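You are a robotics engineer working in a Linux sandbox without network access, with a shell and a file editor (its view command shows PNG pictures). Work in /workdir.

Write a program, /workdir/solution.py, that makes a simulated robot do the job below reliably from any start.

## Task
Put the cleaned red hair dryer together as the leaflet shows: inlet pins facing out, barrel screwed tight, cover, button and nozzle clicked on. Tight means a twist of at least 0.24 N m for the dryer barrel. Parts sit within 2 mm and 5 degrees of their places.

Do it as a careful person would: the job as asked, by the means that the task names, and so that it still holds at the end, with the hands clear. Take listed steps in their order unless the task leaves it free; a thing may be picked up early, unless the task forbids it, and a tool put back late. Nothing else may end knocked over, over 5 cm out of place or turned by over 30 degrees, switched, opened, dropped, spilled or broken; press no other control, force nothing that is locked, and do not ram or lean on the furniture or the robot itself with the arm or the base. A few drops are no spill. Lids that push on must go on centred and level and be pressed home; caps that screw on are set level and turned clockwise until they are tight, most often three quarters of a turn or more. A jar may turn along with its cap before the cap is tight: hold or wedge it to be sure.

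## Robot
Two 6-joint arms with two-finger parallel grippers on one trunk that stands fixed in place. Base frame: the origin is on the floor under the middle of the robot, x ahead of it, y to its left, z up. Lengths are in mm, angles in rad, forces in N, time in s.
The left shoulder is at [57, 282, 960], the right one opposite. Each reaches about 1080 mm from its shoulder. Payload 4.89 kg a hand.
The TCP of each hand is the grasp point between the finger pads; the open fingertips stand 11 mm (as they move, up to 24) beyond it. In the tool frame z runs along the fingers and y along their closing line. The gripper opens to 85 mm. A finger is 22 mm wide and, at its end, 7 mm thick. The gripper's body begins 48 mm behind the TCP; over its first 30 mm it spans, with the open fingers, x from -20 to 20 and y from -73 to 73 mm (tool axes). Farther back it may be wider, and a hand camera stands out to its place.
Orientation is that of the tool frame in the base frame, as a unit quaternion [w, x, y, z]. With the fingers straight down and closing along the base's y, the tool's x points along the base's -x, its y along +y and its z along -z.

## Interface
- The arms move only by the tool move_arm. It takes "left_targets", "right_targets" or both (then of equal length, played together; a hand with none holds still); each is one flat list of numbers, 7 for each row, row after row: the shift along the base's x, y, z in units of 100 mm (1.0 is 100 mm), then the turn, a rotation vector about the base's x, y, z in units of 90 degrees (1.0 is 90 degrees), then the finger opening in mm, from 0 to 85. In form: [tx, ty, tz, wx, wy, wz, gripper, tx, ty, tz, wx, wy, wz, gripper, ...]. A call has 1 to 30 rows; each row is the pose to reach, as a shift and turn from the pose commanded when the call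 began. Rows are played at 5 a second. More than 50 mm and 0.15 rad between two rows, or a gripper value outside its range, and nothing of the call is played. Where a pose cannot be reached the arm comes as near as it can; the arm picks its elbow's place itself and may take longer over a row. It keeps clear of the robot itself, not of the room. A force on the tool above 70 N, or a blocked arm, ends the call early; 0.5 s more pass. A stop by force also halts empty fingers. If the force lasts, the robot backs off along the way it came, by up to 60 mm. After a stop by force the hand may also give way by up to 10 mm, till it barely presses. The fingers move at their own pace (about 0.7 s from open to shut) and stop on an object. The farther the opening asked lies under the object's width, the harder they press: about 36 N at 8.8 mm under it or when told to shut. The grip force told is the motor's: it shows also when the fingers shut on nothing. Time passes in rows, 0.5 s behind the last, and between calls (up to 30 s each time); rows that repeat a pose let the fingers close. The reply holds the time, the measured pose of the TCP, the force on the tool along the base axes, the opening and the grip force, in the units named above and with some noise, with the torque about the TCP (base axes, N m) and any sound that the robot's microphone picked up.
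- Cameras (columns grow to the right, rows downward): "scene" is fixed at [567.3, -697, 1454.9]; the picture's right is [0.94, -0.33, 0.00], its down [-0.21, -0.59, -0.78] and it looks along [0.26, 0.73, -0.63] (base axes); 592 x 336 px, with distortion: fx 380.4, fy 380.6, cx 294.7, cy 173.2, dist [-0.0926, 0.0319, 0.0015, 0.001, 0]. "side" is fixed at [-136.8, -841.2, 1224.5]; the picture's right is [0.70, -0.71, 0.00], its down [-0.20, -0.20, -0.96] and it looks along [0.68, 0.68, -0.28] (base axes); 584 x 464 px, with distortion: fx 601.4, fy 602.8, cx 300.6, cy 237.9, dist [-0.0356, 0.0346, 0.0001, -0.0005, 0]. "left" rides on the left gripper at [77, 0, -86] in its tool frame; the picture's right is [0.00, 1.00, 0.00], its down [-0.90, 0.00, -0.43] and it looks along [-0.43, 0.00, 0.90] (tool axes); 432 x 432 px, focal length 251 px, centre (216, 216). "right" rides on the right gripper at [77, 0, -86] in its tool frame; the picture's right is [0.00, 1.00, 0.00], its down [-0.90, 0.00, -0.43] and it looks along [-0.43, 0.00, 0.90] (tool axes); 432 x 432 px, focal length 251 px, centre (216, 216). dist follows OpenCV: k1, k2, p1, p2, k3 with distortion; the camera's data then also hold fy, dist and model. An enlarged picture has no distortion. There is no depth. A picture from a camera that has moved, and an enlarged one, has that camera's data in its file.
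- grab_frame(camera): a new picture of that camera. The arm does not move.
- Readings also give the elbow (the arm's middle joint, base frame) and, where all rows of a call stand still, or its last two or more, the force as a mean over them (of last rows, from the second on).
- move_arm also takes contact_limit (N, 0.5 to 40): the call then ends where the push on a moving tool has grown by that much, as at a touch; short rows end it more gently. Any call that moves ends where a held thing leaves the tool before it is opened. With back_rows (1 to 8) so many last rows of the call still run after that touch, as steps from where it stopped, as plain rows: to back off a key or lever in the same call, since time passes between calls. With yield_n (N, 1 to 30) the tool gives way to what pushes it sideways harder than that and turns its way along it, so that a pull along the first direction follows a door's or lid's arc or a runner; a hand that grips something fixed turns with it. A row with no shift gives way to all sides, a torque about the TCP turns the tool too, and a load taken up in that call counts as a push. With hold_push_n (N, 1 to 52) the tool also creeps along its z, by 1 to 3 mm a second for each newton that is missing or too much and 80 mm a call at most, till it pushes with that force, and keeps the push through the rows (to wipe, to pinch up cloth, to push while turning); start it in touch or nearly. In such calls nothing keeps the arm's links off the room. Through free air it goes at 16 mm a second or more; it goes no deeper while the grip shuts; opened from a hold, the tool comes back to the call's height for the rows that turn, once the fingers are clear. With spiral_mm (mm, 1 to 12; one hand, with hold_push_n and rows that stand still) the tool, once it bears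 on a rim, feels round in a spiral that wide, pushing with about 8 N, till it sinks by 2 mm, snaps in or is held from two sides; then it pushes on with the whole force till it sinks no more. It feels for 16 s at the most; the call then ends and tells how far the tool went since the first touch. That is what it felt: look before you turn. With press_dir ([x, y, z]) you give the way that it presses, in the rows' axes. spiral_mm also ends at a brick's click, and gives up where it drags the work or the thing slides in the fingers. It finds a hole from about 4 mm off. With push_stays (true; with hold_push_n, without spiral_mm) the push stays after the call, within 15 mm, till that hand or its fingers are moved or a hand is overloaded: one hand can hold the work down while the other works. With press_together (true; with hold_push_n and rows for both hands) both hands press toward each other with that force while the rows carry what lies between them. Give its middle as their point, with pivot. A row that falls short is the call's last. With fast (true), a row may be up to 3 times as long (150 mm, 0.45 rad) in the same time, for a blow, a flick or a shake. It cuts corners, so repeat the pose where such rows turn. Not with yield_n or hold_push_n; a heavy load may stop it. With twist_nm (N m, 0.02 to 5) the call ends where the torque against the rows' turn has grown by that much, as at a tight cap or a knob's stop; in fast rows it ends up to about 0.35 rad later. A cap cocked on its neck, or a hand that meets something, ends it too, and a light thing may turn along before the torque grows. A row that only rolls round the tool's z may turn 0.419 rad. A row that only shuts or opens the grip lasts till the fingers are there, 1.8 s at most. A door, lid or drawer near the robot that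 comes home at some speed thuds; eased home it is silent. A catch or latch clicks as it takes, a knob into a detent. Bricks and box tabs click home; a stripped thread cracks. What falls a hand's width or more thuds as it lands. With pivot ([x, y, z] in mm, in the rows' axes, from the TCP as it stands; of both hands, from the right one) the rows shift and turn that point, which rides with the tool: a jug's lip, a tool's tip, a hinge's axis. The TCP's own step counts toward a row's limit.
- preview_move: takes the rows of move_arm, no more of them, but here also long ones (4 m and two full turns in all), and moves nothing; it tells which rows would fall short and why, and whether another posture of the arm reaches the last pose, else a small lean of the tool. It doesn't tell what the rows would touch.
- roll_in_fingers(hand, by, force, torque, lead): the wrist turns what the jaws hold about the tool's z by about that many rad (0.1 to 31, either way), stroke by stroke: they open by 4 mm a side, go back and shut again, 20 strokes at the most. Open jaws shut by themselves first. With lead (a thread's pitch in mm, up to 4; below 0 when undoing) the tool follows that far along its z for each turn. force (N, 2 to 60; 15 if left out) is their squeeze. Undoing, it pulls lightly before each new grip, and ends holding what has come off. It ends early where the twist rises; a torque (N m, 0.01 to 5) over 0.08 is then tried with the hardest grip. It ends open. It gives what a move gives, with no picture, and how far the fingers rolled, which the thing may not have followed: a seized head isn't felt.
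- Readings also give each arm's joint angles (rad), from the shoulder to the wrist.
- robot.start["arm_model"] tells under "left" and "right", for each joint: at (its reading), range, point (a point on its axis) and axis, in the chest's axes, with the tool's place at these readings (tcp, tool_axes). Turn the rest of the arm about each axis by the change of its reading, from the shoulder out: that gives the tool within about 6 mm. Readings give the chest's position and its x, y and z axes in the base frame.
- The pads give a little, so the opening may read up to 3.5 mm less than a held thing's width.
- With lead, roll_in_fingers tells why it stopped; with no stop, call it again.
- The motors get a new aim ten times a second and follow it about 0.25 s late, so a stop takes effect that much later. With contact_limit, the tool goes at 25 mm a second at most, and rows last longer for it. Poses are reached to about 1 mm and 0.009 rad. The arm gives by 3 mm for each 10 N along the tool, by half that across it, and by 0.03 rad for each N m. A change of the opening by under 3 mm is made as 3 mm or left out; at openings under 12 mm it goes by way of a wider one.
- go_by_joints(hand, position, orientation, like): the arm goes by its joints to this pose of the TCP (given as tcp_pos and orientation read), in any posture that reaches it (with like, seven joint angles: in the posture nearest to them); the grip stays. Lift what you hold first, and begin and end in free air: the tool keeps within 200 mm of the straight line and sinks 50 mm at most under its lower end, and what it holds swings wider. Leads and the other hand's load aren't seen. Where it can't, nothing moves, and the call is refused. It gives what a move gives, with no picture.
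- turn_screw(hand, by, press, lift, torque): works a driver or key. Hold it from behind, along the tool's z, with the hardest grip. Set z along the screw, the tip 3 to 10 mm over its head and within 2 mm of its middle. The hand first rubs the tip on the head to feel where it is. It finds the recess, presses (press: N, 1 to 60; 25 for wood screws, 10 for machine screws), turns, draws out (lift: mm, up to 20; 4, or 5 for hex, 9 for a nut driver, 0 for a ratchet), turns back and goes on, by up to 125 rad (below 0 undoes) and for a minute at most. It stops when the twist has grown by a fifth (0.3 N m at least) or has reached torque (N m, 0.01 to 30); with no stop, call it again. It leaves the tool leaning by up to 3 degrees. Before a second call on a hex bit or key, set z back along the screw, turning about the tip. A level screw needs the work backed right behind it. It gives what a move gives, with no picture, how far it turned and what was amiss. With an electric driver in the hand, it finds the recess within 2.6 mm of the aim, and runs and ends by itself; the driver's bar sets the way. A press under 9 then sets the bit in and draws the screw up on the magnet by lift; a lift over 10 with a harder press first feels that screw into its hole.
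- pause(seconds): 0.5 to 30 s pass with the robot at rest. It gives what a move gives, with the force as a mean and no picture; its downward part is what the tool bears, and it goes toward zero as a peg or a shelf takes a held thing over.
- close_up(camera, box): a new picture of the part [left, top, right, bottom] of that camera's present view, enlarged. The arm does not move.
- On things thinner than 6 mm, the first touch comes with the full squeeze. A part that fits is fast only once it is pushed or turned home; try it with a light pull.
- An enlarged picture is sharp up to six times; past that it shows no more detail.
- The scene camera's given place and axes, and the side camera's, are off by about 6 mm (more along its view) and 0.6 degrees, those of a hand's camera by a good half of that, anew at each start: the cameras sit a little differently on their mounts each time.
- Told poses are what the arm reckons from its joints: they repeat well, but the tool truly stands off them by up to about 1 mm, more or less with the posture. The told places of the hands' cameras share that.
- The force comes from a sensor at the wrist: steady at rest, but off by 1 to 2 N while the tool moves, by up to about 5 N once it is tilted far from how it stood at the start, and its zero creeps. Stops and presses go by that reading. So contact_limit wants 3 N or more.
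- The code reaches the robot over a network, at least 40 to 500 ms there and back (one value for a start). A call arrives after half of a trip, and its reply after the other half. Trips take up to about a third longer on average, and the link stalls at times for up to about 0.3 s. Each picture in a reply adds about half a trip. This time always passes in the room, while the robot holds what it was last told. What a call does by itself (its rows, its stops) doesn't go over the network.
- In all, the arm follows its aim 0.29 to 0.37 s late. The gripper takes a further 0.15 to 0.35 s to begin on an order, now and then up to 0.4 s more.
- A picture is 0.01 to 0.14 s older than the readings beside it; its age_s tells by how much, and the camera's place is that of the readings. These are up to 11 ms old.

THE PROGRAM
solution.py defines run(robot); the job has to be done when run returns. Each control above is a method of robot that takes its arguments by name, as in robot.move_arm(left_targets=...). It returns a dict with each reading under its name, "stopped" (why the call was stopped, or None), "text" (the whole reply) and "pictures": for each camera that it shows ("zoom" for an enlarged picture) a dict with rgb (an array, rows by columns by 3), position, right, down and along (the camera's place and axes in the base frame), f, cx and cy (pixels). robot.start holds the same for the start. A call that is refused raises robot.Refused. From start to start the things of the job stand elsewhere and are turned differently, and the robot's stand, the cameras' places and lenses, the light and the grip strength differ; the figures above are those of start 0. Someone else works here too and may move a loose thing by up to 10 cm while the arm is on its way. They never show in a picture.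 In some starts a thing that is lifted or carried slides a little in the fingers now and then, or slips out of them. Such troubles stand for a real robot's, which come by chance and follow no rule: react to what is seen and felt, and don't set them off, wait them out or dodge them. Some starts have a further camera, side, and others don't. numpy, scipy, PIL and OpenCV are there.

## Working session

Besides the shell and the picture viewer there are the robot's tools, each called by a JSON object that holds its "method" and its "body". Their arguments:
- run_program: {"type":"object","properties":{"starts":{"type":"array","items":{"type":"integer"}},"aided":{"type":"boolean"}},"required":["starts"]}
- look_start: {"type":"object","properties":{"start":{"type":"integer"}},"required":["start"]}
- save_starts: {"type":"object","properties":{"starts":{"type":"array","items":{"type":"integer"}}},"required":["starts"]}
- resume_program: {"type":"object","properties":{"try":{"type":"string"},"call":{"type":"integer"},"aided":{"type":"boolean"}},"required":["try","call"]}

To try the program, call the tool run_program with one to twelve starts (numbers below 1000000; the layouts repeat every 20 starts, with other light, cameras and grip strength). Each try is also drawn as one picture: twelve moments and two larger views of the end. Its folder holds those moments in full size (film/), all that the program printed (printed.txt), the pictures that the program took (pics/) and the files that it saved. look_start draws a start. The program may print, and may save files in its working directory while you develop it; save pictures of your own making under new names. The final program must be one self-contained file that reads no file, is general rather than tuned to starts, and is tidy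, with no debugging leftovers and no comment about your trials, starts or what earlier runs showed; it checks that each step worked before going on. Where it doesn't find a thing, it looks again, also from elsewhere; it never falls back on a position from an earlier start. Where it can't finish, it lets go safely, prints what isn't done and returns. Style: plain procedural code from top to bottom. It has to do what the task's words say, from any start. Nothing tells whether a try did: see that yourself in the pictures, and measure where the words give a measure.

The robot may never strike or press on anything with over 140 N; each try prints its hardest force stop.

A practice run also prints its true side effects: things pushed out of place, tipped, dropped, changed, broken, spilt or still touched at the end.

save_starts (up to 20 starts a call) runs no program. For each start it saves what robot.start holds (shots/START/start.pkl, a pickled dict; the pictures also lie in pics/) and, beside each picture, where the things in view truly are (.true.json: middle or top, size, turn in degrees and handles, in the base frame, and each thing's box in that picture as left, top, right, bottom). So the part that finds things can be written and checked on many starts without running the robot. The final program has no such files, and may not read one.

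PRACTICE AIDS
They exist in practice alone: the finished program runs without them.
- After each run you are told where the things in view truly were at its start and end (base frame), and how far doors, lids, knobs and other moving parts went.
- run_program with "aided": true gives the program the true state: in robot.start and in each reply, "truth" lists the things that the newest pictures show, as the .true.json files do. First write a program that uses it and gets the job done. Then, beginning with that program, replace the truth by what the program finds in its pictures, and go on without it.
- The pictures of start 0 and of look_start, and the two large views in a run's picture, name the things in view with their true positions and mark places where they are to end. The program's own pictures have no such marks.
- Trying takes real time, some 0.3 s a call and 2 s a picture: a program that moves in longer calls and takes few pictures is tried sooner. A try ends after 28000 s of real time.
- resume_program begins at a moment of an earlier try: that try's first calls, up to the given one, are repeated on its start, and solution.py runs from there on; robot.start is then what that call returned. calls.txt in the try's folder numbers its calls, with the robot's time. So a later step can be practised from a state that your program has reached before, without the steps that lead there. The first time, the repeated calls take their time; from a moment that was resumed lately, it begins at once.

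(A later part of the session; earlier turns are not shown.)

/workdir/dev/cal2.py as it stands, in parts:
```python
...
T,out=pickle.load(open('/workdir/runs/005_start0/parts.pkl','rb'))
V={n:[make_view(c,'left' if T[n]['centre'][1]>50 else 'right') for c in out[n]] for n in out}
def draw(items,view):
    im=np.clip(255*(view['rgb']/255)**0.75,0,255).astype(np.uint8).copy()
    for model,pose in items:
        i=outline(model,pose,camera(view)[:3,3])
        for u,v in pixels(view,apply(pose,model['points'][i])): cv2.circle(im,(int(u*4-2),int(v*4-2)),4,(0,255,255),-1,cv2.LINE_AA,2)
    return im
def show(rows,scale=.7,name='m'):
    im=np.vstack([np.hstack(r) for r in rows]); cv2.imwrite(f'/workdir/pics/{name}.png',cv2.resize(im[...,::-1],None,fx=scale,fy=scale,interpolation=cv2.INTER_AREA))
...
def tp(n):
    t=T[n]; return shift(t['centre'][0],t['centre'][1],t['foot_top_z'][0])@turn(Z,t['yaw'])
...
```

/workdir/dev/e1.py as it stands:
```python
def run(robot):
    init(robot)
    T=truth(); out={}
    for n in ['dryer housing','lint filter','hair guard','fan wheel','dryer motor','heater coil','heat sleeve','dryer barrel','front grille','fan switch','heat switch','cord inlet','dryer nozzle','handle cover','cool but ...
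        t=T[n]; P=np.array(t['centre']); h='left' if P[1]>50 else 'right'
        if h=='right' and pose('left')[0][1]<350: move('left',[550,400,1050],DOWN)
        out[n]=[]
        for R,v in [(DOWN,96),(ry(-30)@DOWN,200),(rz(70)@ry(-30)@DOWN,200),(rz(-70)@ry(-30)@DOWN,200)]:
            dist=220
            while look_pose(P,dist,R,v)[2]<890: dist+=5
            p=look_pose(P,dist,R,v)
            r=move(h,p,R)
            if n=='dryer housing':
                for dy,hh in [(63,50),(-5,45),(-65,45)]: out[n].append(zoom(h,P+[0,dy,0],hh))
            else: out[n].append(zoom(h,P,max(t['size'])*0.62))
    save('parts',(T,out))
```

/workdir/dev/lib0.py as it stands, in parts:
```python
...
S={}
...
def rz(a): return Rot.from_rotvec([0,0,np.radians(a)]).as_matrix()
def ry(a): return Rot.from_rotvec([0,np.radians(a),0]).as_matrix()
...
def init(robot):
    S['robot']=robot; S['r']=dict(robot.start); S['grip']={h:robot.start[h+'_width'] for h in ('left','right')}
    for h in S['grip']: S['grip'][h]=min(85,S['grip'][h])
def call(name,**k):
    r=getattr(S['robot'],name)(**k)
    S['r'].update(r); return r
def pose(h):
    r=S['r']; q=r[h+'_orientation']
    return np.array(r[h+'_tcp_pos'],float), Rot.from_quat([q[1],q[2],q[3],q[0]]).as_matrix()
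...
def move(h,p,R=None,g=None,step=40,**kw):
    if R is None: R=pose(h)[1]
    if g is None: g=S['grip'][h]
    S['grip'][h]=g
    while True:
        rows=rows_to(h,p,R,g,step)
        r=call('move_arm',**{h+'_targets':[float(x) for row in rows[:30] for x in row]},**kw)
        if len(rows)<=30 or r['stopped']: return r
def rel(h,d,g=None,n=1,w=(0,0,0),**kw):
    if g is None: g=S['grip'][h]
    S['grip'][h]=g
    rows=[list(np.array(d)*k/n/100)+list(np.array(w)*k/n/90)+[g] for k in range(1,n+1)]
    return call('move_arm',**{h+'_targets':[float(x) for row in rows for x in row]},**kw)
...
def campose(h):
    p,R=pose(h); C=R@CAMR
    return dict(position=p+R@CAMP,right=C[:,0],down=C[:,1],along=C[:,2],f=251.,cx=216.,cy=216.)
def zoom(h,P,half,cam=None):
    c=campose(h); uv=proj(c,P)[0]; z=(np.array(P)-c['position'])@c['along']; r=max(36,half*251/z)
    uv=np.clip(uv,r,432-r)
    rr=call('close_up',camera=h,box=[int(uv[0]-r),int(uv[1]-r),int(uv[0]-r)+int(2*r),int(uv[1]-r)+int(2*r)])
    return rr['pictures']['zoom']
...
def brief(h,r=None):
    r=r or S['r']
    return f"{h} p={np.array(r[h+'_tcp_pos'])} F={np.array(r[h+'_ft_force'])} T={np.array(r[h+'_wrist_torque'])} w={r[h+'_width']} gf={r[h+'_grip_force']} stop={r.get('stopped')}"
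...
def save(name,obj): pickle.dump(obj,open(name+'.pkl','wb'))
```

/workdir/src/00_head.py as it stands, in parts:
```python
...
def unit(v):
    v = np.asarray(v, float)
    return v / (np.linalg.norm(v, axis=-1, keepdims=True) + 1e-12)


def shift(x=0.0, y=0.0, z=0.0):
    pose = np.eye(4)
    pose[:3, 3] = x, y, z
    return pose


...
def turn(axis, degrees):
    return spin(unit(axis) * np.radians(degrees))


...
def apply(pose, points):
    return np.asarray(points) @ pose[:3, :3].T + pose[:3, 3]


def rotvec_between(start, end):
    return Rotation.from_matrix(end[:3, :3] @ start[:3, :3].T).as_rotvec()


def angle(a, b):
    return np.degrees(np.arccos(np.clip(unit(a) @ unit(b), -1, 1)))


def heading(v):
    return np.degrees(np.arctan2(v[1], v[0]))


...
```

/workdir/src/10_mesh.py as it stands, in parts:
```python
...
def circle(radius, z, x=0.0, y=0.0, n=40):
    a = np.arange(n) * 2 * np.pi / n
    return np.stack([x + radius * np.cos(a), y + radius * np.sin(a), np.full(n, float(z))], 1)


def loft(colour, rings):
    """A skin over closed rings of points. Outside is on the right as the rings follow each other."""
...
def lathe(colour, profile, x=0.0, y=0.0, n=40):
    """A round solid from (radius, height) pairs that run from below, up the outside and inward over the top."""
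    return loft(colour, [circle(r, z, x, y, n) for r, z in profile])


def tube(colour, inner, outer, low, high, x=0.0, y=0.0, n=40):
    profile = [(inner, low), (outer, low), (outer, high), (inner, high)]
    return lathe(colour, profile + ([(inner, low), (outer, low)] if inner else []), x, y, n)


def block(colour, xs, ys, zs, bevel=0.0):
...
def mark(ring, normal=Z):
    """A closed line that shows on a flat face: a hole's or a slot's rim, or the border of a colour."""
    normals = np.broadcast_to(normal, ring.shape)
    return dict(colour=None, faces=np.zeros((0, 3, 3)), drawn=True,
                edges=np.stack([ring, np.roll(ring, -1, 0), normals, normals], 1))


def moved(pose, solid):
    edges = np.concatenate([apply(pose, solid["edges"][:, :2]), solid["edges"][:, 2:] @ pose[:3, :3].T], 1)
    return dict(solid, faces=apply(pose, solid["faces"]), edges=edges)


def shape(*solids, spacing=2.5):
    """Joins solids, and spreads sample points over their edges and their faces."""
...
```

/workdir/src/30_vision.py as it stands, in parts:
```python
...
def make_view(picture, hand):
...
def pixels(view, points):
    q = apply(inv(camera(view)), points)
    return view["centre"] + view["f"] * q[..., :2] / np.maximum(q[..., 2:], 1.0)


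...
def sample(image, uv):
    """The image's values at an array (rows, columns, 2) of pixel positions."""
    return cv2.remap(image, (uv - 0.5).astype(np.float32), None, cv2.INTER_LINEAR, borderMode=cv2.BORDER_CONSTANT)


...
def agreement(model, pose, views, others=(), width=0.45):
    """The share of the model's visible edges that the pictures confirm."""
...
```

View /workdir/pics/m.png

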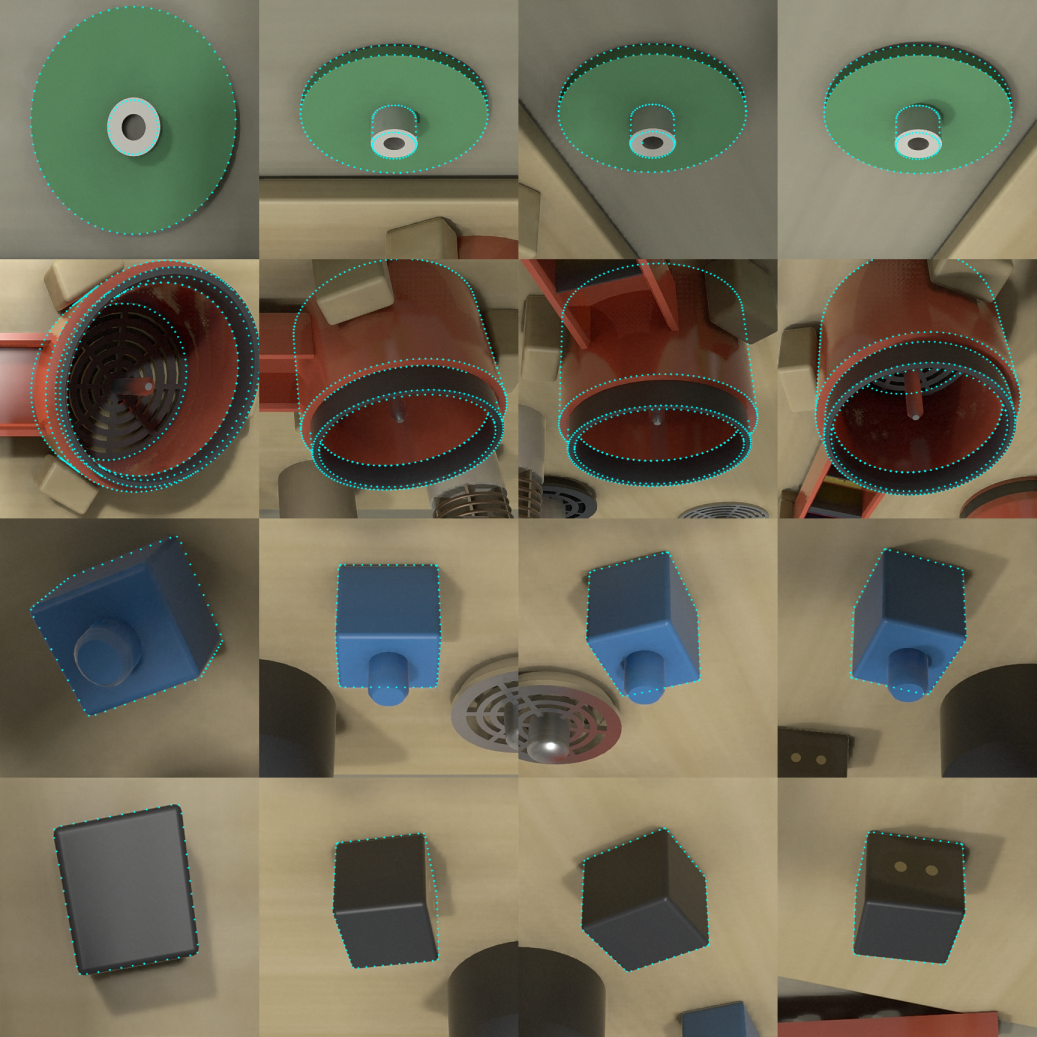

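```bash
cd /workdir; cat > dev/hough.py <<'E'
exec(open('/workdir/dev/cal2.py').read().split("if __name__")[0])
MOUNT.update(pickle.load(open('/workdir/dev/mount0.pkl','rb')))
from scipy.ndimage import maximum_filter
def resp(v,P,Tn):
    uv=pixels(v,P); t=unit(pixels(v,P+0.1*Tn)-uv)
    gx,gy=sample(v['gx'],uv),sample(v['gy'],uv)
    gn=np.linalg.norm(-gx*t[...,1:]+gy*t[...,:1],axis=-1); gt=np.linalg.norm(gx*t[...,:1]+gy*t[...,1:],axis=-1)
    s=np.maximum(0,gn-3*gt); return s/(s+0.06)
def peaks(H,A,B,n=14):
    m=(H==maximum_filter(H,7)); i,j=np.nonzero(m); o=np.argsort(-H[i,j])[:n]
    return '  '.join(f"({A[i[k]]:.1f},{B[j[k]]:.1f}|{H[i[k],j[k]]:.2f})" for k in o)
def hough_round(pose,views,rmax,zr):
    rs=np.arange(1,rmax,.1); zs=np.arange(zr[0],zr[1],.2); a=np.linspace(0,2*np.pi,48,endpoint=False)
    H=np.zeros((len(rs),len(zs)))
    for i,r in enumerate(rs):
        P=np.stack(np.broadcast_arrays(r*np.cos(a)[None],r*np.sin(a)[None],zs[:,None]),-1); Tn=np.stack([-np.sin(a),np.cos(a),0*a],-1)[None]
        H[i]=np.mean([resp(v,apply(pose,P),Tn@pose[:3,:3].T).mean(1) for v in views],0)
    return H,rs,zs
def hough_line(pose,views,axis,span,ar,zr):
    As=np.arange(ar[0],ar[1],.1); zs=np.arange(zr[0],zr[1],.2); s=np.linspace(span[0],span[1],16)
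    H=np.zeros((len(As),len(zs)))
    for i,a in enumerate(As):
        P=np.stack(np.broadcast_arrays(*([s[None],a+0*s[None]] if axis==0 else [a+0*s[None],s[None]]),zs[:,None]),-1)
        H[i]=np.mean([resp(v,apply(pose,P),pose[:3,axis]).mean(1) for v in views],0)
    return H,As,zs
LEVEL=(0.02,0.02,0.02,1e5,1e5,0.02)
if __name__=='__main__':
  for n,m,zr,rm,dz in [('lint filter',shape(tube('g',0,30.5,0,4),tube('w',3.2,7,4,15)),(-1,17),32,0),
   ('hair guard',shape(tube('g',28.5,30.5,0,1),tube('w',3.2,7,1,11)),(-1,13),32,0),
   ('dryer motor',shape(tube('g',25,33.5,5,7),tube('w',0,14,7,35),tube('w',0,10.5,35,37)),(-1,39),35,0),
   ('heater coil',shape(tube('g',0,18,0,30),tube('w',0,18.5,30,60)),(-1,68),21,0),
   ('heat sleeve',shape(tube('g',20.5,22,0,70)),(-1,72),24,0),
   ('dryer barrel',shape(tube('g',0,37,0,10),tube('w',0,27,40,90),tube('w',23,25,90,102)),(-1,104),39,0),
   ('front grille',shape(tube('g',19,24.5,5,7),tube('w',0,7,7,16)),(-1,22),26,0),
   ('dryer housing',shape(tube('g',31,33.5,48,58),tube('r',31,37,0,48)),(-1,60),39,0)]:
    vs=V[n] if n!='dryer housing' else V[n][::3]
    p=tp(n) if n!='dryer housing' else shift(790,175,752)
    off=np.array([-.3,-1.6,0]) if T[n]['centre'][1]>50 else np.array([-1,0,1.8])
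    p=shift(*off)@p
    p=fit(m,p,vs,widths=(1.5,1,.7,.5,.4),stiff=(.02,.02,1e5,1e5,1e5,.02))
    H,rs,zs=hough_round(p,vs,rm,zr)
    print(n,p[:3,3],'\n   ',peaks(H,rs,zs))
  p=shift(789.55,173.31,751.71)@turn(Z,-90); vs=V['dryer housing']
  for span in [(45,155)]:
    H,a,z=hough_line(p,vs,0,span,(-22,22),(0,40)); print('along',peaks(H,a,z,20))
  H,a,z=hough_line(p,vs,1,(-12,12),(30,170),(0,40)); print('across',peaks(H,a,z,24))
E
time python3 dev/hough.py
```

```text
lint filter [691.01 142.37 740.  ] 
    (3.4,14.4|0.89)  (7.6,14.4|0.86)  (30.3,4.4|0.65)  (30.9,0.4|0.39)  (7.8,4.8|0.38)  (3.5,11.2|0.36)  (7.7,11.0|0.31)  (3.6,5.8|0.29)  (5.4,16.2|0.29)  (5.5,12.6|0.28)  (7.9,2.6|0.28)  (31.9,1.4|0.27)  (3.6,1.2|0.27)  (3.6,0.4|0.27)
hair guard [808.86 407.34 752.  ] 
    (3.5,10.8|0.84)  (30.3,1.8|0.64)  (26.4,1.8|0.56)  (28.3,1.6|0.55)  (21.9,1.8|0.51)  (24.4,1.6|0.51)  (20.0,1.6|0.50)  (28.0,3.6|0.48)  (17.4,1.8|0.47)  (30.5,-0.0|0.47)  (15.4,1.8|0.45)  (7.5,10.8|0.43)  (28.5,-0.4|0.42)  (13.0,1.6|0.42)
dryer motor [904.71 328.44 752.  ] 
    (10.4,36.8|0.82)  (33.4,7.6|0.62)  (12.0,36.8|0.61)  (26.4,7.8|0.52)  (22.1,7.6|0.48)  (18.1,7.6|0.42)  (13.9,34.2|0.34)  (24.4,10.0|0.31)  (24.1,5.2|0.29)  (34.8,6.0|0.28)  (34.1,3.2|0.27)  (18.2,3.8|0.26)  (25.3,11.0|0.26)  (23.1,8.8|0.26)
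heater coil [882.53 232.47 752.  ] 
    (17.9,60.2|0.41)  (18.5,60.6|0.38)  (18.7,58.8|0.37)  (18.6,54.4|0.37)  (17.9,55.8|0.36)  (18.5,56.6|0.35)  (18.4,51.8|0.33)  (16.9,37.0|0.33)  (18.6,38.6|0.33)  (18.1,57.6|0.32)  (18.9,48.2|0.31)  (19.0,32.0|0.30)  (18.7,50.2|0.30)  (18.6,43.4|0.30)
heat sleeve [917.63 160.46 752.  ] 
    (20.2,69.8|0.73)  (21.7,69.8|0.66)  (21.8,-0.0|0.24)  (17.2,71.6|0.20)  (17.7,67.0|0.20)  (1.0,55.8|0.19)  (16.9,66.4|0.18)  (16.2,66.0|0.17)  (16.5,67.2|0.16)  (22.2,3.6|0.16)  (14.9,65.0|0.15)  (12.3,63.6|0.14)  (4.0,59.0|0.14)  (11.3,62.6|0.14)
dryer barrel [912.83  78.39 752.  ] 
    (23.1,102.0|0.85)  (37.3,11.2|0.34)  (27.0,90.0|0.33)  (37.7,3.4|0.31)  (36.9,15.6|0.28)  (26.8,91.4|0.27)  (24.7,89.8|0.26)  (37.3,0.8|0.24)  (27.5,99.4|0.23)  (28.0,99.2|0.23)  (19.1,99.4|0.22)  (28.9,98.8|0.22)  (12.6,81.4|0.22)  (18.7,99.0|0.21)
front grille [905.03 -11.63 753.8 ] 
    (24.7,7.6|0.38)  (13.9,7.6|0.37)  (16.2,7.6|0.36)  (19.6,7.6|0.34)  (25.7,6.8|0.33)  (11.7,7.6|0.31)  (14.7,6.2|0.30)  (12.6,8.4|0.28)  (6.5,18.0|0.28)  (25.1,0.8|0.28)  (23.7,-1.0|0.27)  (25.6,1.4|0.27)  (17.7,9.2|0.26)  (15.3,4.8|0.26)
dryer housing [789.44 173.26 751.99] 
    (33.6,57.8|0.73)  (31.6,57.8|0.66)  (1.1,46.8|0.64)  (31.9,46.8|0.43)  (30.9,47.8|0.43)  (36.9,47.8|0.38)  (33.7,48.0|0.34)  (36.8,50.4|0.26)  (37.6,55.0|0.22)  (37.2,55.2|0.22)  (37.6,54.0|0.21)  (35.1,45.4|0.21)  (36.9,44.6|0.20)  (37.9,44.2|0.19)
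along (-15.5,30.2|0.46)  (-14.3,27.0|0.43)  (18.2,29.8|0.41)  (-17.9,30.2|0.39)  (18.6,25.0|0.39)  (15.8,30.0|0.38)  (-15.2,28.2|0.38)  (-14.4,28.8|0.37)  (14.4,32.6|0.36)  (-17.3,35.4|0.36)  (19.6,27.4|0.35)  (-17.3,8.0|0.33)  (-12.4,20.4|0.33)  (-17.5,37.2|0.32)  (15.6,34.4|0.32)  (-18.7,32.8|0.32)  (-18.1,38.6|0.31)  (14.7,28.0|0.31)  (-15.9,23.6|0.31)  (-13.8,24.4|0.31)
across (93.8,29.0|0.62)  (98.0,29.4|0.50)  (65.4,29.2|0.48)  (98.7,29.8|0.47)  (67.6,31.0|0.47)  (88.8,32.6|0.45)  (68.3,31.0|0.44)  (66.0,29.2|0.44)  (89.4,32.2|0.44)  (98.8,25.4|0.43)  (96.6,7.8|0.43)  (96.2,8.4|0.43)  (93.1,33.4|0.42)  (94.4,25.6|0.41)  (99.7,25.0|0.39)  (63.9,34.2|0.39)  (125.7,29.2|0.38)  (91.1,35.0|0.37)  (90.5,31.4|0.37)  (91.2,30.8|0.36)  (93.4,5.6|0.35)  (64.0,27.8|0.35)  (96.2,27.4|0.35)  (90.9,12.4|0.34)
real	0m45.095s
user	0m44.895s
sys	0m0.752s
```

```bash
cd /workdir; cat > dev/rect.py <<'E'
exec(open('/workdir/dev/hough.py').read().split("if __name__=='__main__':\n  for n,m")[0])
def rect(v,pose,ar,br,k=10,plane='z',c=0,grid=5):
    a,b=np.meshgrid(np.arange(ar[0],ar[1],1/k)+.5/k,np.arange(br[1],br[0],-1/k)-.5/k); cc=a*0+c
    P=np.stack({'z':[a,b,cc],'y':[a,cc,b],'x':[cc,a,b]}[plane],-1)
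    im=sample(v['rgb'],pixels(v,apply(pose,P))); im=np.clip(255*(im/255)**.7,0,255).astype(np.uint8).copy()
    for x in range(int(np.ceil(ar[0]/grid))*grid,ar[1],grid):
        u=int((x-ar[0])*k)
        for y in range(int(np.ceil(br[0]/grid))*grid,br[1],grid): cv2.circle(im,(u,int((br[1]-y)*k)),1,(0,255,255),-1)
        if x%10==0: cv2.putText(im,str(x),(u-8,10),0,.35,(255,255,0))
    for y in range(int(np.ceil(br[0]/10))*10,br[1],10): cv2.putText(im,str(y),(0,int((br[1]-y)*k)+3),0,.35,(255,255,0))
    return im
if __name__=='__main__':
  p=shift(789.55,173.31,751.71)@turn(Z,-90); vs=V['dryer housing']
  r1=np.hstack([rect(vs[1],p,(25,100),(-25,25),c=30.1),rect(vs[2],p,(100,170),(-25,25),c=30.1)])
  r2=np.hstack([rect(vs[4],p,(25,100),(-5,40),plane='y',c=-18),rect(vs[5],p,(100,170),(-5,40),plane='y',c=-18)])
  show([[r1],[r2]],1,'m1')
  rows=[]
  for n,pp,h,r in [('dryer barrel',shift(912.83,78.39,752),110,45),('dryer nozzle',shift(912,-103,753.8),110,45),('heater coil',shift(882.53,232.47,752),110,25),('dryer motor',shift(904.71,328.44,752),110,40)]:
      rows.append(rect(V[n][1],pp,(-r,r),(-20,h),k=5,plane='x'))
  show([rows],1,'m2')
E
python3 dev/rect.py
```

```text
(no output)
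```

View /workdir/pics/m1.png

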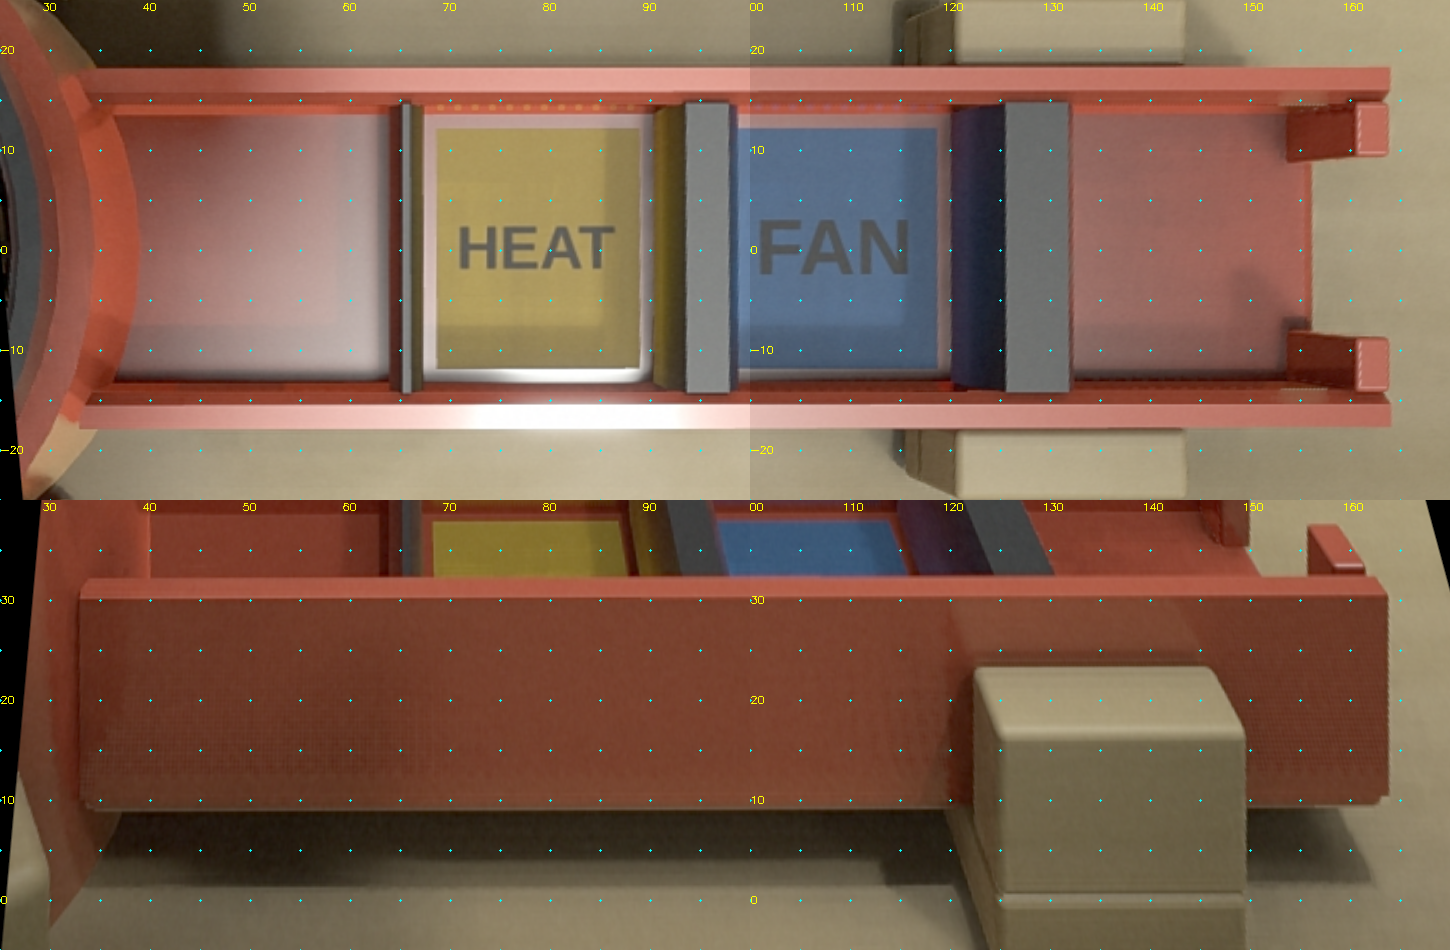

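```bash
cd /workdir; cat > src/40_arm.py <<'E'

# ---------------------------------------------------------------- the arms

DOWN = turn(Y, 180)  # fingers straight down, closing along the base's y
CAMERA = shift(77, 0, -86) @ turn(Y, -25.45) @ turn(Z, 90)  # in the tool's frame
UPPER_ARM, FOREARM, WRIST_OFFSET, WRIST_LINK, HAND_LENGTH = 425.0, 392.0, 134.0, 100.0, 242.0
MAX_SPAN, MAX_ROLL = 806.0, 163.0


def side(hand):
    return 1.0 if hand == "left" else -1.0


def shoulder(hand):
    return np.array([60.0, 420.0 * side(hand), 960.0])


def posture(hand, tool):
    """Inverse kinematics: the roll joint's angle and the places of elbow and wrist, or None if out of reach."""
    wrist = tool[:3, 3] - HAND_LENGTH * tool[:3, 2] - shoulder(hand)
    distance = np.hypot(wrist[0], wrist[1])
    if distance < 300:
        return None
    swing = np.arctan2(wrist[1], wrist[0]) + side(hand) * np.arcsin(WRIST_OFFSET / distance)
    out, across = np.array([np.cos(swing), np.sin(swing), 0]), np.array([-np.sin(swing), np.cos(swing), 0])
    link = unit(np.cross(tool[:3, 2], across))
    bend = wrist - WRIST_LINK * link
    u, z = bend @ out, bend[2]
    span = np.hypot(u, z)
    roll = heading([-link @ tool[:3, 0], -link @ tool[:3, 1]])
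    if not 330 < span < MAX_SPAN or abs(tool[:3, 2] @ across) > 0.9 or abs(roll) > MAX_ROLL or link @ out < -0.1:
        return None
    lift = np.arctan2(z, u) + np.arccos((span ** 2 + UPPER_ARM ** 2 - FOREARM ** 2) / (2 * span * UPPER_ARM))
    elbow = UPPER_ARM * (np.cos(lift) * out + np.sin(lift) * Z)
    forearm_end = u * out + z * Z
    joints = [wrist, bend, forearm_end, 0.7 * forearm_end + 0.3 * elbow, 0.35 * forearm_end + 0.65 * elbow, elbow]
    return dict(roll=roll, span=span, joints=np.array(joints) + shoulder(hand))

E
cat > dev/e2.py <<'E'
def tool(h):
    p,R=pose(h); t=np.eye(4); t[:3,:3]=R; t[:3,3]=p; return t
def chk(h):
    q=posture(h,tool(h)); r=S['r']
    print(h,q and (round(q['roll'],1),round(q['span']),q['joints'][-1]), np.degrees(r[h+'_joint angles'][-1]).round(1), r[h+'_elbow'])
def run(robot):
    init(robot); out=[]
    chk('left');chk('right')
    R=rz(60)@ry(-64.5)@DOWN[:3,:3]
    move('right',[520,-200,1050],rz(30)@ry(-30)@DOWN[:3,:3]); chk('right')
    move('right',[560,-120,1080],R); chk('right')
    c=campose('right'); P=c['position']+300*c['along']; print(P)
    for yaw,gs in [(60,(85,45,15)),(-30,(85,))]:
        move('left',P-[0,0,40],rz(yaw)@DOWN[:3,:3]); chk('left')
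        for g in gs:
            rel('left',[0,0,0],g,n=6); print(brief('left'))
            out.append((tool('left'),S['r']['left_width'],zoom('right',P-[0,0,10],75)))
        out.append((tool('left'),S['r']['left_width'],call('grab_frame',camera='right')['pictures']['right']))
    move('right',[450,-420,1050],DOWN[:3,:3])
    # fine moves
    p0=np.array([690,300,800.])
    move('left',p0+[0,0,200],DOWN[:3,:3]); move('left',p0,DOWN[:3,:3])
    for k in range(4): move('left',p0,DOWN[:3,:3]); print(brief('left'),np.degrees(rotvec_between(DOWN,tool('left'))))
    for d in (.3,.6,.9,.6,.3,0): move('left',p0+[d,d,d],DOWN[:3,:3]); print(d,brief('left'))
    for g in (85,55,28,14):
        move('left',[670,300,775],DOWN[:3,:3],g); rel('left',[0,0,0],n=5)
        out.append((tool('left'),S['r']['left_width'],call('close_up',camera='left',box=[96,192,336,432])['pictures']['zoom']))
        r=rel('left',[0,0,-30],n=20,contact_limit=4); print(g,brief('left'))
        r=call('pause',seconds=.5); print('  ',brief('left'))
        rel('left',[0,0,10]); print('  ',brief('left'))
    save('grip',out)
E
cat > dev/mk.sh <<'E'
#!/bin/bash
cd /workdir; cat "$@" > solution.py; python3 -m py_compile solution.py
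E
chmod +x dev/mk.sh; sed -i 's/^DOWN=np.array.*//' dev/lib0.py; dev/mk.sh src/00_head.py src/40_arm.py dev/lib0.py dev/e2.py
```

```text
(no output)
```

{"method": "run_program", "body": {"starts": [0]}}

```text
start 0: the program ran to its end; ended at 90 s after 51 calls; force stops 0; side effects: none; picture: runs/006_start0/film.png
truly, at the start (base frame, mm): lint filter middle [691.0, 144.0, 747.0], turned 92.0 degrees; hair guard middle [809.0, 409.0, 757.0], turned 178.0 degrees; fan wheel middle [981.0, 462.0, 757.0], turned -42.0 degrees; dryer motor middle [905.0, 330.0, 770.0], turned -90.0 degrees; heater coil middle [883.0, 234.0, 785.0], turned -38.0 degrees; heat sleeve middle [918.0, 162.0, 787.0], turned -173.0 degrees; front grille middle [905.0, -12.0, 762.0], turned -90.0 degrees; heat switch middle [709.0, -111.0, 758.0], turned 39.0 degrees; fan switch middle [854.0, -57.0, 770.0], turned 0.0 degrees; cord inlet middle [850.0, -152.0, 765.0], turned 100.0 degrees; dryer barrel middle [913.0, 80.0, 803.0], turned -90.0 degrees; dryer nozzle middle [913.0, -103.0, 785.0], turned -90.0 degrees; handle cover middle [862.0, -263.0, 755.0], turned 26.0 degrees; cool button middle [697.0, -253.0, 746.0], turned 98.0 degrees; dryer housing middle [790.0, 111.0, 781.0], turned -90.0 degrees; dryer board middle [845.0, 125.0, 759.0], turned -90.0 degrees
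truly, at the end (base frame, mm): lint filter middle [691.0, 144.0, 747.0], turned 92.0 degrees; hair guard middle [809.0, 409.0, 757.0], turned 178.0 degrees; fan wheel middle [981.0, 462.0, 757.0], turned -42.0 degrees; dryer motor middle [905.0, 330.0, 770.0], turned -90.0 degrees; heater coil middle [883.0, 234.0, 785.0], turned -38.0 degrees; heat sleeve middle [918.0, 162.0, 787.0], turned -173.0 degrees; front grille middle [905.0, -12.0, 762.0], turned -90.0 degrees; heat switch middle [709.0, -111.0, 758.0], turned 39.0 degrees; fan switch middle [854.0, -57.0, 770.0], turned 0.0 degrees; cord inlet middle [850.0, -152.0, 765.0], turned 100.0 degrees; dryer barrel middle [913.0, 80.0, 803.0], turned -90.0 degrees; dryer nozzle middle [913.0, -103.0, 785.0], turned -90.0 degrees; handle cover middle [862.0, -263.0, 755.0], turned 26.0 degrees; cool button middle [697.0, -253.0, 746.0], turned 98.0 degrees; dryer housing middle [790.0, 111.0, 781.0], turned -90.0 degrees; dryer board middle [845.0, 125.0, 759.0], turned -90.0 degrees
7  0.02] w=85.1 gf=0.1 stop=None [0.34 0.23 0.11]
left p=[690.7 299.7 799.5] F=[-0.4 -0.9  0.1] T=[ 0.12 -0.04  0.02] w=85.1 gf=0.0 stop=None [-0.34 -0.11 -0.  ]
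0.3 left p=[690.1 301.  800.5] F=[-0.4 -0.8 -0.2] T=[ 0.13 -0.07 -0.01] w=85.1 gf=0.1 stop=None
0.6 left p=[690.2 300.7 800.6] F=[-0.7 -0.8  0.3] T=[ 0.12 -0.09 -0.01] w=85.1 gf=0.0 stop=None
0.9 left p=[691.3 300.7 800.6] F=[-0.7 -0.8  0.3] T=[ 0.12 -0.09  0.  ] w=85.1 gf=0.1 stop=None
0.6 left p=[690.6 300.7 801.4] F=[ 0.  -1.1  0.2] T=[0.17 0.03 0.01] w=85.1 gf=0.0 stop=None
0.3 left p=[690.1 299.6 799.6] F=[-0.4 -0.8  0.4] T=[ 0.14 -0.07  0.  ] w=85.1 gf=0.1 stop=None
0 left p=[689.9 300.6 800.4] F=[-0.4 -0.8  0.2] T=[ 0.13 -0.03  0.  ] w=85.1 gf=0.1 stop=None
85 left p=[669.8 299.8 751.4] F=[-0.2 -1.2  1.2] T=[ 0.15 -0.05 -0.02] w=85.1 gf=0.5 stop=stopped in row 19 (left hand): the force on the tool changed by as much as was asked; the commanded pose now lies on the row's line, as far along as the tool got
   left p=[669.8 299.9 751.4] F=[-0.6 -1.6  1.3] T=[ 0.2  -0.07 -0.01] w=85.1 gf=0.8 stop=None
   left p=[670.  300.1 760.7] F=[-0.8 -1.   0.2] T=[ 0.15 -0.09  0.02] w=85.1 gf=0.1 stop=None
55 left p=[670.  299.8 760.1] F=[-0.4 -0.8  1.2] T=[ 0.09 -0.05 -0.01] w=55.3 gf=0.2 stop=stopped in row 13 (left hand): the force on the tool changed by as much as was asked; the commanded pose now lies on the row's line, as far along as the tool got
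   left p=[670.  299.8 760.1] F=[-0.7 -0.8  1. ] T=[ 0.1  -0.08 -0.01] w=55.3 gf=0.1 stop=None
   left p=[669.9 299.6 770.2] F=[-0.3 -0.6  0. ] T=[ 0.08 -0.05 -0.01] w=55.3 gf=0.1 stop=None
28 left p=[669.9 300.2 763.8] F=[-0.7 -0.9  1. ] T=[ 0.12 -0.1   0.  ] w=27.9 gf=0.1 stop=stopped in row 10 (left hand): the force on the tool changed by as much as was asked; the commanded pose now lies on the row's line, as far along as the tool got
   left p=[669.9 300.1 763.8] F=[-0.9 -1.   0.8] T=[ 0.13 -0.11 -0.01] w=27.9 gf=0.0 stop=None
   left p=[669.8 299.8 773.6] F=[-0.3 -1.2  0. ] T=[ 0.19 -0.04  0.  ] w=27.9 gf=0.0 stop=None
14 left p=[670.2 300.9 764.5] F=[-0.5 -1.1  1.2] T=[ 0.11 -0.07 -0.02] w=14.1 gf=0.1 stop=stopped in row 9 (left hand): the force on the tool changed by as much as was asked; the commanded pose now lies on the row's line, as far along as the tool got
   left p=[670.2 300.9 764.5] F=[-0.4 -1.   0.5] T=[ 0.12 -0.06  0.  ] w=14.1 gf=0.0 stop=None
   left p=[670.2 300.9 774.8] F=[-0.3 -0.5  0. ] T=[ 0.08 -0.03 -0.02] w=14.1 gf=0.1 stop=None
```

```bash
cd /workdir; head -12 runs/006_start0/printed.txt; cat > dev/g1.py <<'E'
exec(open('/workdir/dev/rect.py').read().rsplit("if __name__",1)[0])
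G=pickle.load(open('/workdir/runs/006_start0/grip.pkl','rb'))
F=turn(Y,180)
r=[]
for k in (0,1,2):
    t,w,c=G[k]; r.append(rect(make_view(c,'right'),t@F,(-80,80),(-30,100),k=3,plane='x'))
r2=[]
t,w,c=G[3]; r2.append(rect(make_view(c,'right'),t@F,(-120,120),(-30,330),k=2,plane='x',grid=10))
t,w,c=G[5]; r2.append(rect(make_view(c,'right'),t@F,(-120,120),(-30,330),k=2,plane='y',grid=10))
r2.append(np.vstack([cv2.resize(np.clip(255*(G[k][2]['rgb']/255)**.6,0,255).astype(np.uint8),(480,360)) for k in (7,9)]))
show([r,r2],1)
E
python3 dev/g1.py
```

```text
left (np.float64(1.3), 514, array([  71.07,  419.75, 1384.86])) 1.3 [71.2, 413.2, 1385.1]
right (np.float64(-8.2), 536, array([  51.08, -421.29, 1384.9 ])) 8.2 [50.0, -414.0, 1385.2]
right (np.float64(22.9), 376, array([ -18.81, -425.74, 1377.59])) -22.9 [-18.9, -419.0, 1378.0]
right (np.float64(41.0), 348, array([  83.81, -421.46, 1384.33])) -40.9 [85.2, -414.0, 1384.2]
[ 654.17   43.68 1046.92]
left (np.float64(81.5), 658, array([ 253.1 ,  344.29, 1330.95])) 81.5 [250.0, 337.9, 1331.0]
left p=[ 654.1   43.4 1007. ] F=[-0.3 -0.2  0.3] T=[ 0.04 -0.03 -0.01] w=85.1 gf=0.0 stop=None
left p=[ 654.1   43.4 1007. ] F=[-0.3 -0.4  0.2] T=[ 0.06 -0.03  0.  ] w=45.2 gf=0.0 stop=None
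left p=[ 654.1   43.4 1007. ] F=[-0.4 -0.3  0.2] T=[ 0.04 -0.05  0.  ] w=15.2 gf=0.2 stop=None
left (np.float64(-8.7), 657, array([ 252.52,  344.6 , 1331.31])) -8.7 [250.1, 338.1, 1330.9]
left p=[ 654.    43.5 1006.7] F=[-0.5 -0.5 -0.2] T=[ 0.09 -0.06  0.01] w=85.1 gf=0.1 stop=None
left p=[689.7 299.9 799.6] F=[-0.4 -0.4  0.3] T=[ 0.07 -0.04  0.  ] w=85.1 gf=0.0 stop=None [ 0.11 -0.23  0.11]
```

View /workdir/pics/m.png

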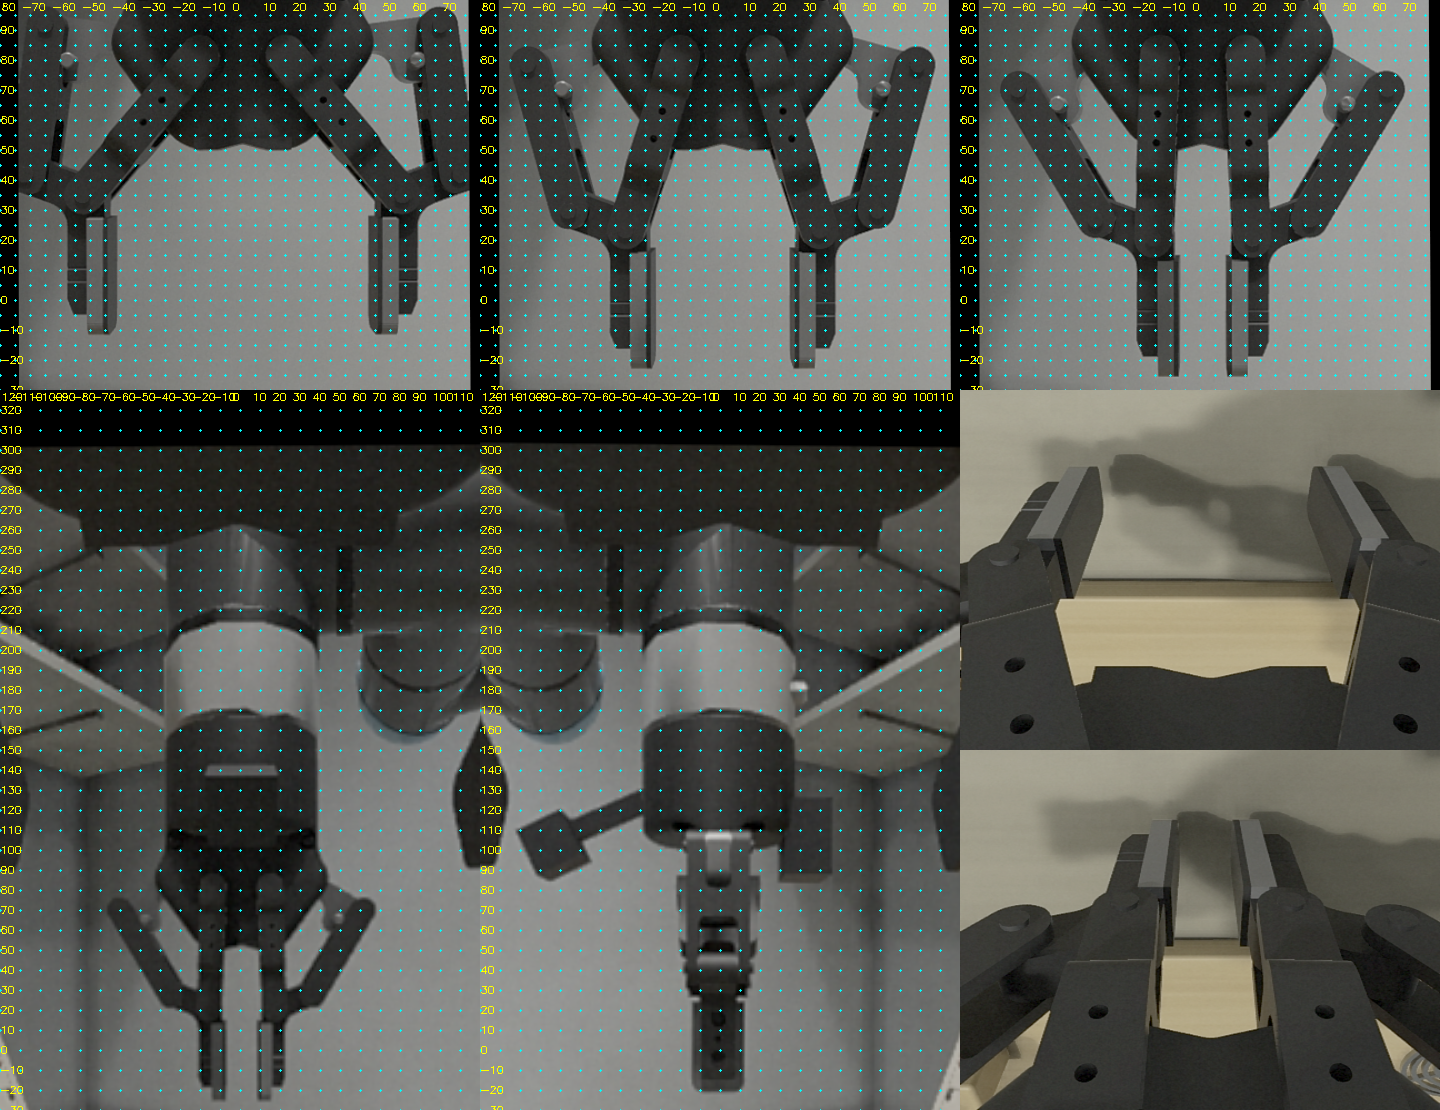

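```bash
cd /workdir
cat > dev/par.py <<'E'
exec(open('/workdir/dev/rect.py').read().rsplit("if __name__",1)[0])
import sys
def tune(make,par,pose,views,stiff,rounds=(2,1,.5,.25),width=(1.0,.7,.45,.35)):
    par=dict(par)
    for st,w in zip(rounds,width):
        pose=fit(make(**par),pose,views,widths=(2*w,w,w),stiff=stiff)
        for k in par:
            best=None
            for d in (0,-1,1,-2,2):
                q=dict(par); q[k]=par[k]+d*st*(.5 if k[0]=='r' else 1)
                s=agreement(make(**q),pose,views,width=w)
                if best is None or s>best[0]+1e-4: best=(s,q)
            par=best[1]
    print({k:round(v,2) for k,v in par.items()},round(best[0],2),pose[:3,3],heading(pose[:3,0]),angle(pose[:3,2],Z))
    return make(**par),pose
FIX=(.02,.02,1e5,1e5,1e5,.02); FREE=(.02,)*6
def barrel(z1,z2,r2,z3,r3,r4): return shape(lathe('red',[(34,0),(37,0),(37,z1),(r2,z2),(r3,z3),(r4,z3),(r4,102),(23.1,102),(23.1,40),(34,12),(34,0),(37,0)]),mark(circle(37.1,3.2),unit(circle(1,0))),mark(circle(37.1,11),unit(circle(1,0))))
def slot(a,b,z,p,n=40):
    t=np.arange(n)*2*np.pi/n; c,s=np.cos(t),np.sin(t)
    return np.stack([a*np.sign(c)*abs(c)**p,b*np.sign(s)*abs(s)**p,0*t+z],1)
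def nozzle(r0,z1,ra,rb,p,rm,zm):
    return shape(loft('black',[circle(25,0),circle(r0,0),circle(r0,z1),(circle(r0,z1)+slot(ra,rb,66,p/10))/2+slot(0,rm,0,1),slot(ra,rb,66,p/10),slot(ra-zm/2,rb-zm/2,66,p/10),circle(25,z1),circle(25,0),circle(r0,0)]))
def motor(z1,r1,r2,z2): return shape(lathe('black',[(0,0),(r1,0),(r1,z1),(33.4,z1),(33.4,7.6),(r2,7.6),(r2,z2),(12,36.8),(0,36.8)]),*[mark(circle(r,7.6)) for r in (26.4,22.1,18.1)],mark(circle(10.4,36.8)))
def grille(z1,r1,r2,z2,r3): return shape(lathe('grey',[(0,0),(r1,0),(r1,z1),(r3,z1),(r3,7.6),(r2,7.6),(r2,z2),(r2*.8,z2+(20-z2)*.6),(r2*.4,19.6),(0,20)]),*[mark(circle(r,7.6)) for r in (19.6,16.2,13.9,11.7)])
def coil(r0,z0,r1,rt,r2,z2): return shape(tube('w',0,r0,0,z0),*[moved(turn(Z,a),block('t',(-r1,r1),(-rt,rt),(z0,66))) for a in (0,60,120)],tube('b',r2-1.6,r2,z0+4,z2))
def fan(rh,zh,r1,rw,a,zc,rt): return shape(tube('w',3.5,rh,0,zh),*[moved(turn(Z,k*360/7)@shift(0,0,zc)@turn(X,a*3),block('w',(rh-.5,r1),(-rw,rw),(-rt/4,rt/4))) for k in range(7)])
def cover(rl,rw,z1,xp,rp,zp,x1,x2,rh): return shape(block('red',(-rl,rl),(-rw,rw),(0,z1)),tube('w',0,rp,z1,zp,xp,0,16),mark(circle(rh,z1,x1,0,24)),mark(circle(rh,z1,x2,0,24)))
def switch(rx,ry,z1,rb,rp,z2): return shape(block('b',(-rx,rx),(-ry,ry),(0,z1),rb),lathe('b',[(rp,z1),(rp,z2),(rp-1.5,37),(0,37)],n=24))
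def button(r,z,rb): return shape(lathe('w',[(0,0),(r,0),(r,z-rb),(r-rb,z),(0,z)],n=24))
def off(n): return shift(*(np.array([-.3,-1.6,0]) if T[n]['centre'][1]>50 else np.array([-1,0,1.8])))@tp(n)
res=[]
def go(n,f,par,stiff=FIX,pose=None):
    print(n,end=' '); m,p=tune(f,par,off(n) if pose is None else pose,V[n],stiff); res.append([draw([(m,p)],v) for v in V[n]])
if sys.argv[1]=='a':
    go('dryer barrel',barrel,dict(z1=15,z2=40,r2=27.5,z3=90,r3=27,r4=24.7))
    go('dryer nozzle',nozzle,dict(r0=28,z1=20,ra=33,rb=7,p=5,rm=0,zm=3))
    go('dryer motor',motor,dict(z1=5.5,r1=31,r2=14,z2=34.5))
    go('heater coil',coil,dict(r0=18.5,z0=32,r1=19,rt=.8,r2=18.6,z2=60))
    show(res,.6,'m1')
else:
    go('front grille',grille,dict(z1=6,r1=22.5,r2=7,z2=16,r3=24.7))
    def multi(n,m,ps):
        ps=[fit(m,p,V[n]) for p in ps]; return max(ps,key=lambda p:agreement(m,p,V[n]))
    par=dict(rh=7.5,zh=20,r1=27.5,rw=8,a=15,zc=6,rt=2.4); best=[]
    for a in (15,-15):
        par['a']=a; m=fan(**par); p=multi('fan wheel',m,[shift(981,460.4,757)@turn(ax,15)@turn(Z,y)@shift(0,0,-10) for ax in (Y,unit(Y-X)) for y in (0,13,26,39)]); best.append((agreement(m,p,V['fan wheel']),a,p))
    s,par['a'],p=max(best,key=lambda b:b[0]); go('fan wheel',fan,par,FREE,p)
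    par=dict(rl=62,rw=18,z1=11,xp=-45,rp=3,zp=19,x1=-22,x2=10,rh=7)
    p=multi('handle cover',cover(**par),[shift(861,-263,757)@turn(X,a)@turn(Z,26)@shift(0,0,-9.5) for a in (18,21)])
    go('handle cover',cover,par,FREE,p)
    go('heat switch',switch,dict(rx=12,ry=14,z1=26,rb=.7,rp=5,z2=35.5))
    go('cool button',button,dict(r=7,z=12,rb=1))
    show(res[:4],.6,'m2')
E
export OMP_NUM_THREADS=1 OPENBLAS_NUM_THREADS=1; (python3 dev/par.py a > /tmp/a.txt 2>&1 &  python3 dev/par.py b > /tmp/b.txt 2>&1; wait); cat /tmp/a.txt /tmp/b.txt
```

```text
dryer barrel {'z1': 15.0, 'z2': 40.0, 'r2': 27.0, 'z3': 89.75, 'r3': 26.88, 'r4': 23.2} 0.61 [912.61  78.41 752.  ] -90.45589547739881 0.02135180712967065
dryer nozzle {'r0': 28.38, 'z1': 27.5, 'ra': 33.0, 'rb': 6.62, 'p': 4.0, 'rm': 1.25, 'zm': 3.25} 0.55 [ 912.58 -102.91  753.81] -90.05782125506508 0.01603645608625864
dryer motor {'z1': 1.5, 'r1': 31.0, 'r2': 14.12, 'z2': 33.5} 0.69 [904.67 328.47 752.  ] -90.13669128680763 0.002401352479652174
heater coil {'r0': 19.0, 'z0': 33.5, 'r1': 18.62, 'rt': 0.68, 'r2': 18.6, 'z2': 59.25} 0.69 [882.61 232.48 752.  ] -38.27512789001695 0.006498872506938027
front grille {'z1': 8.0, 'r1': 24.75, 'r2': 7.0, 'z2': 18.0, 'r3': 24.7} 0.58 [904.54 -11.66 753.81] -89.89300803583512 0.000984330666009559
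fan wheel {'rh': 7.5, 'zh': 21.75, 'r1': 28.0, 'rw': 8.0, 'a': 12.5, 'zc': 6.0, 'rt': 0.15} 0.69 [977.96 460.27 745.63] 9.97017063843425 14.799652921552491
handle cover {'rl': 62.62, 'rw': 18.25, 'z1': 11.0, 'xp': -45.75, 'rp': 2.75, 'zp': 18.0, 'x1': -22.0, 'x2': 10.25, 'rh': 6.38} 0.68 [ 860.34 -259.92  748.94] 25.80984362189976 20.670823067520292
heat switch {'rx': 12.0, 'ry': 14.0, 'z1': 25.75, 'rb': 0.57, 'rp': 5.75, 'z2': 34.0} 0.75 [ 708.31 -110.72  741.8 ] 38.55858307819112 0.001075973297499603
cool button {'r': 7.0, 'z': 12.0, 'rb': 1.25} 0.66 [ 695.88 -252.43  741.8 ] 97.13767893290144 0.00011929634683300205
```

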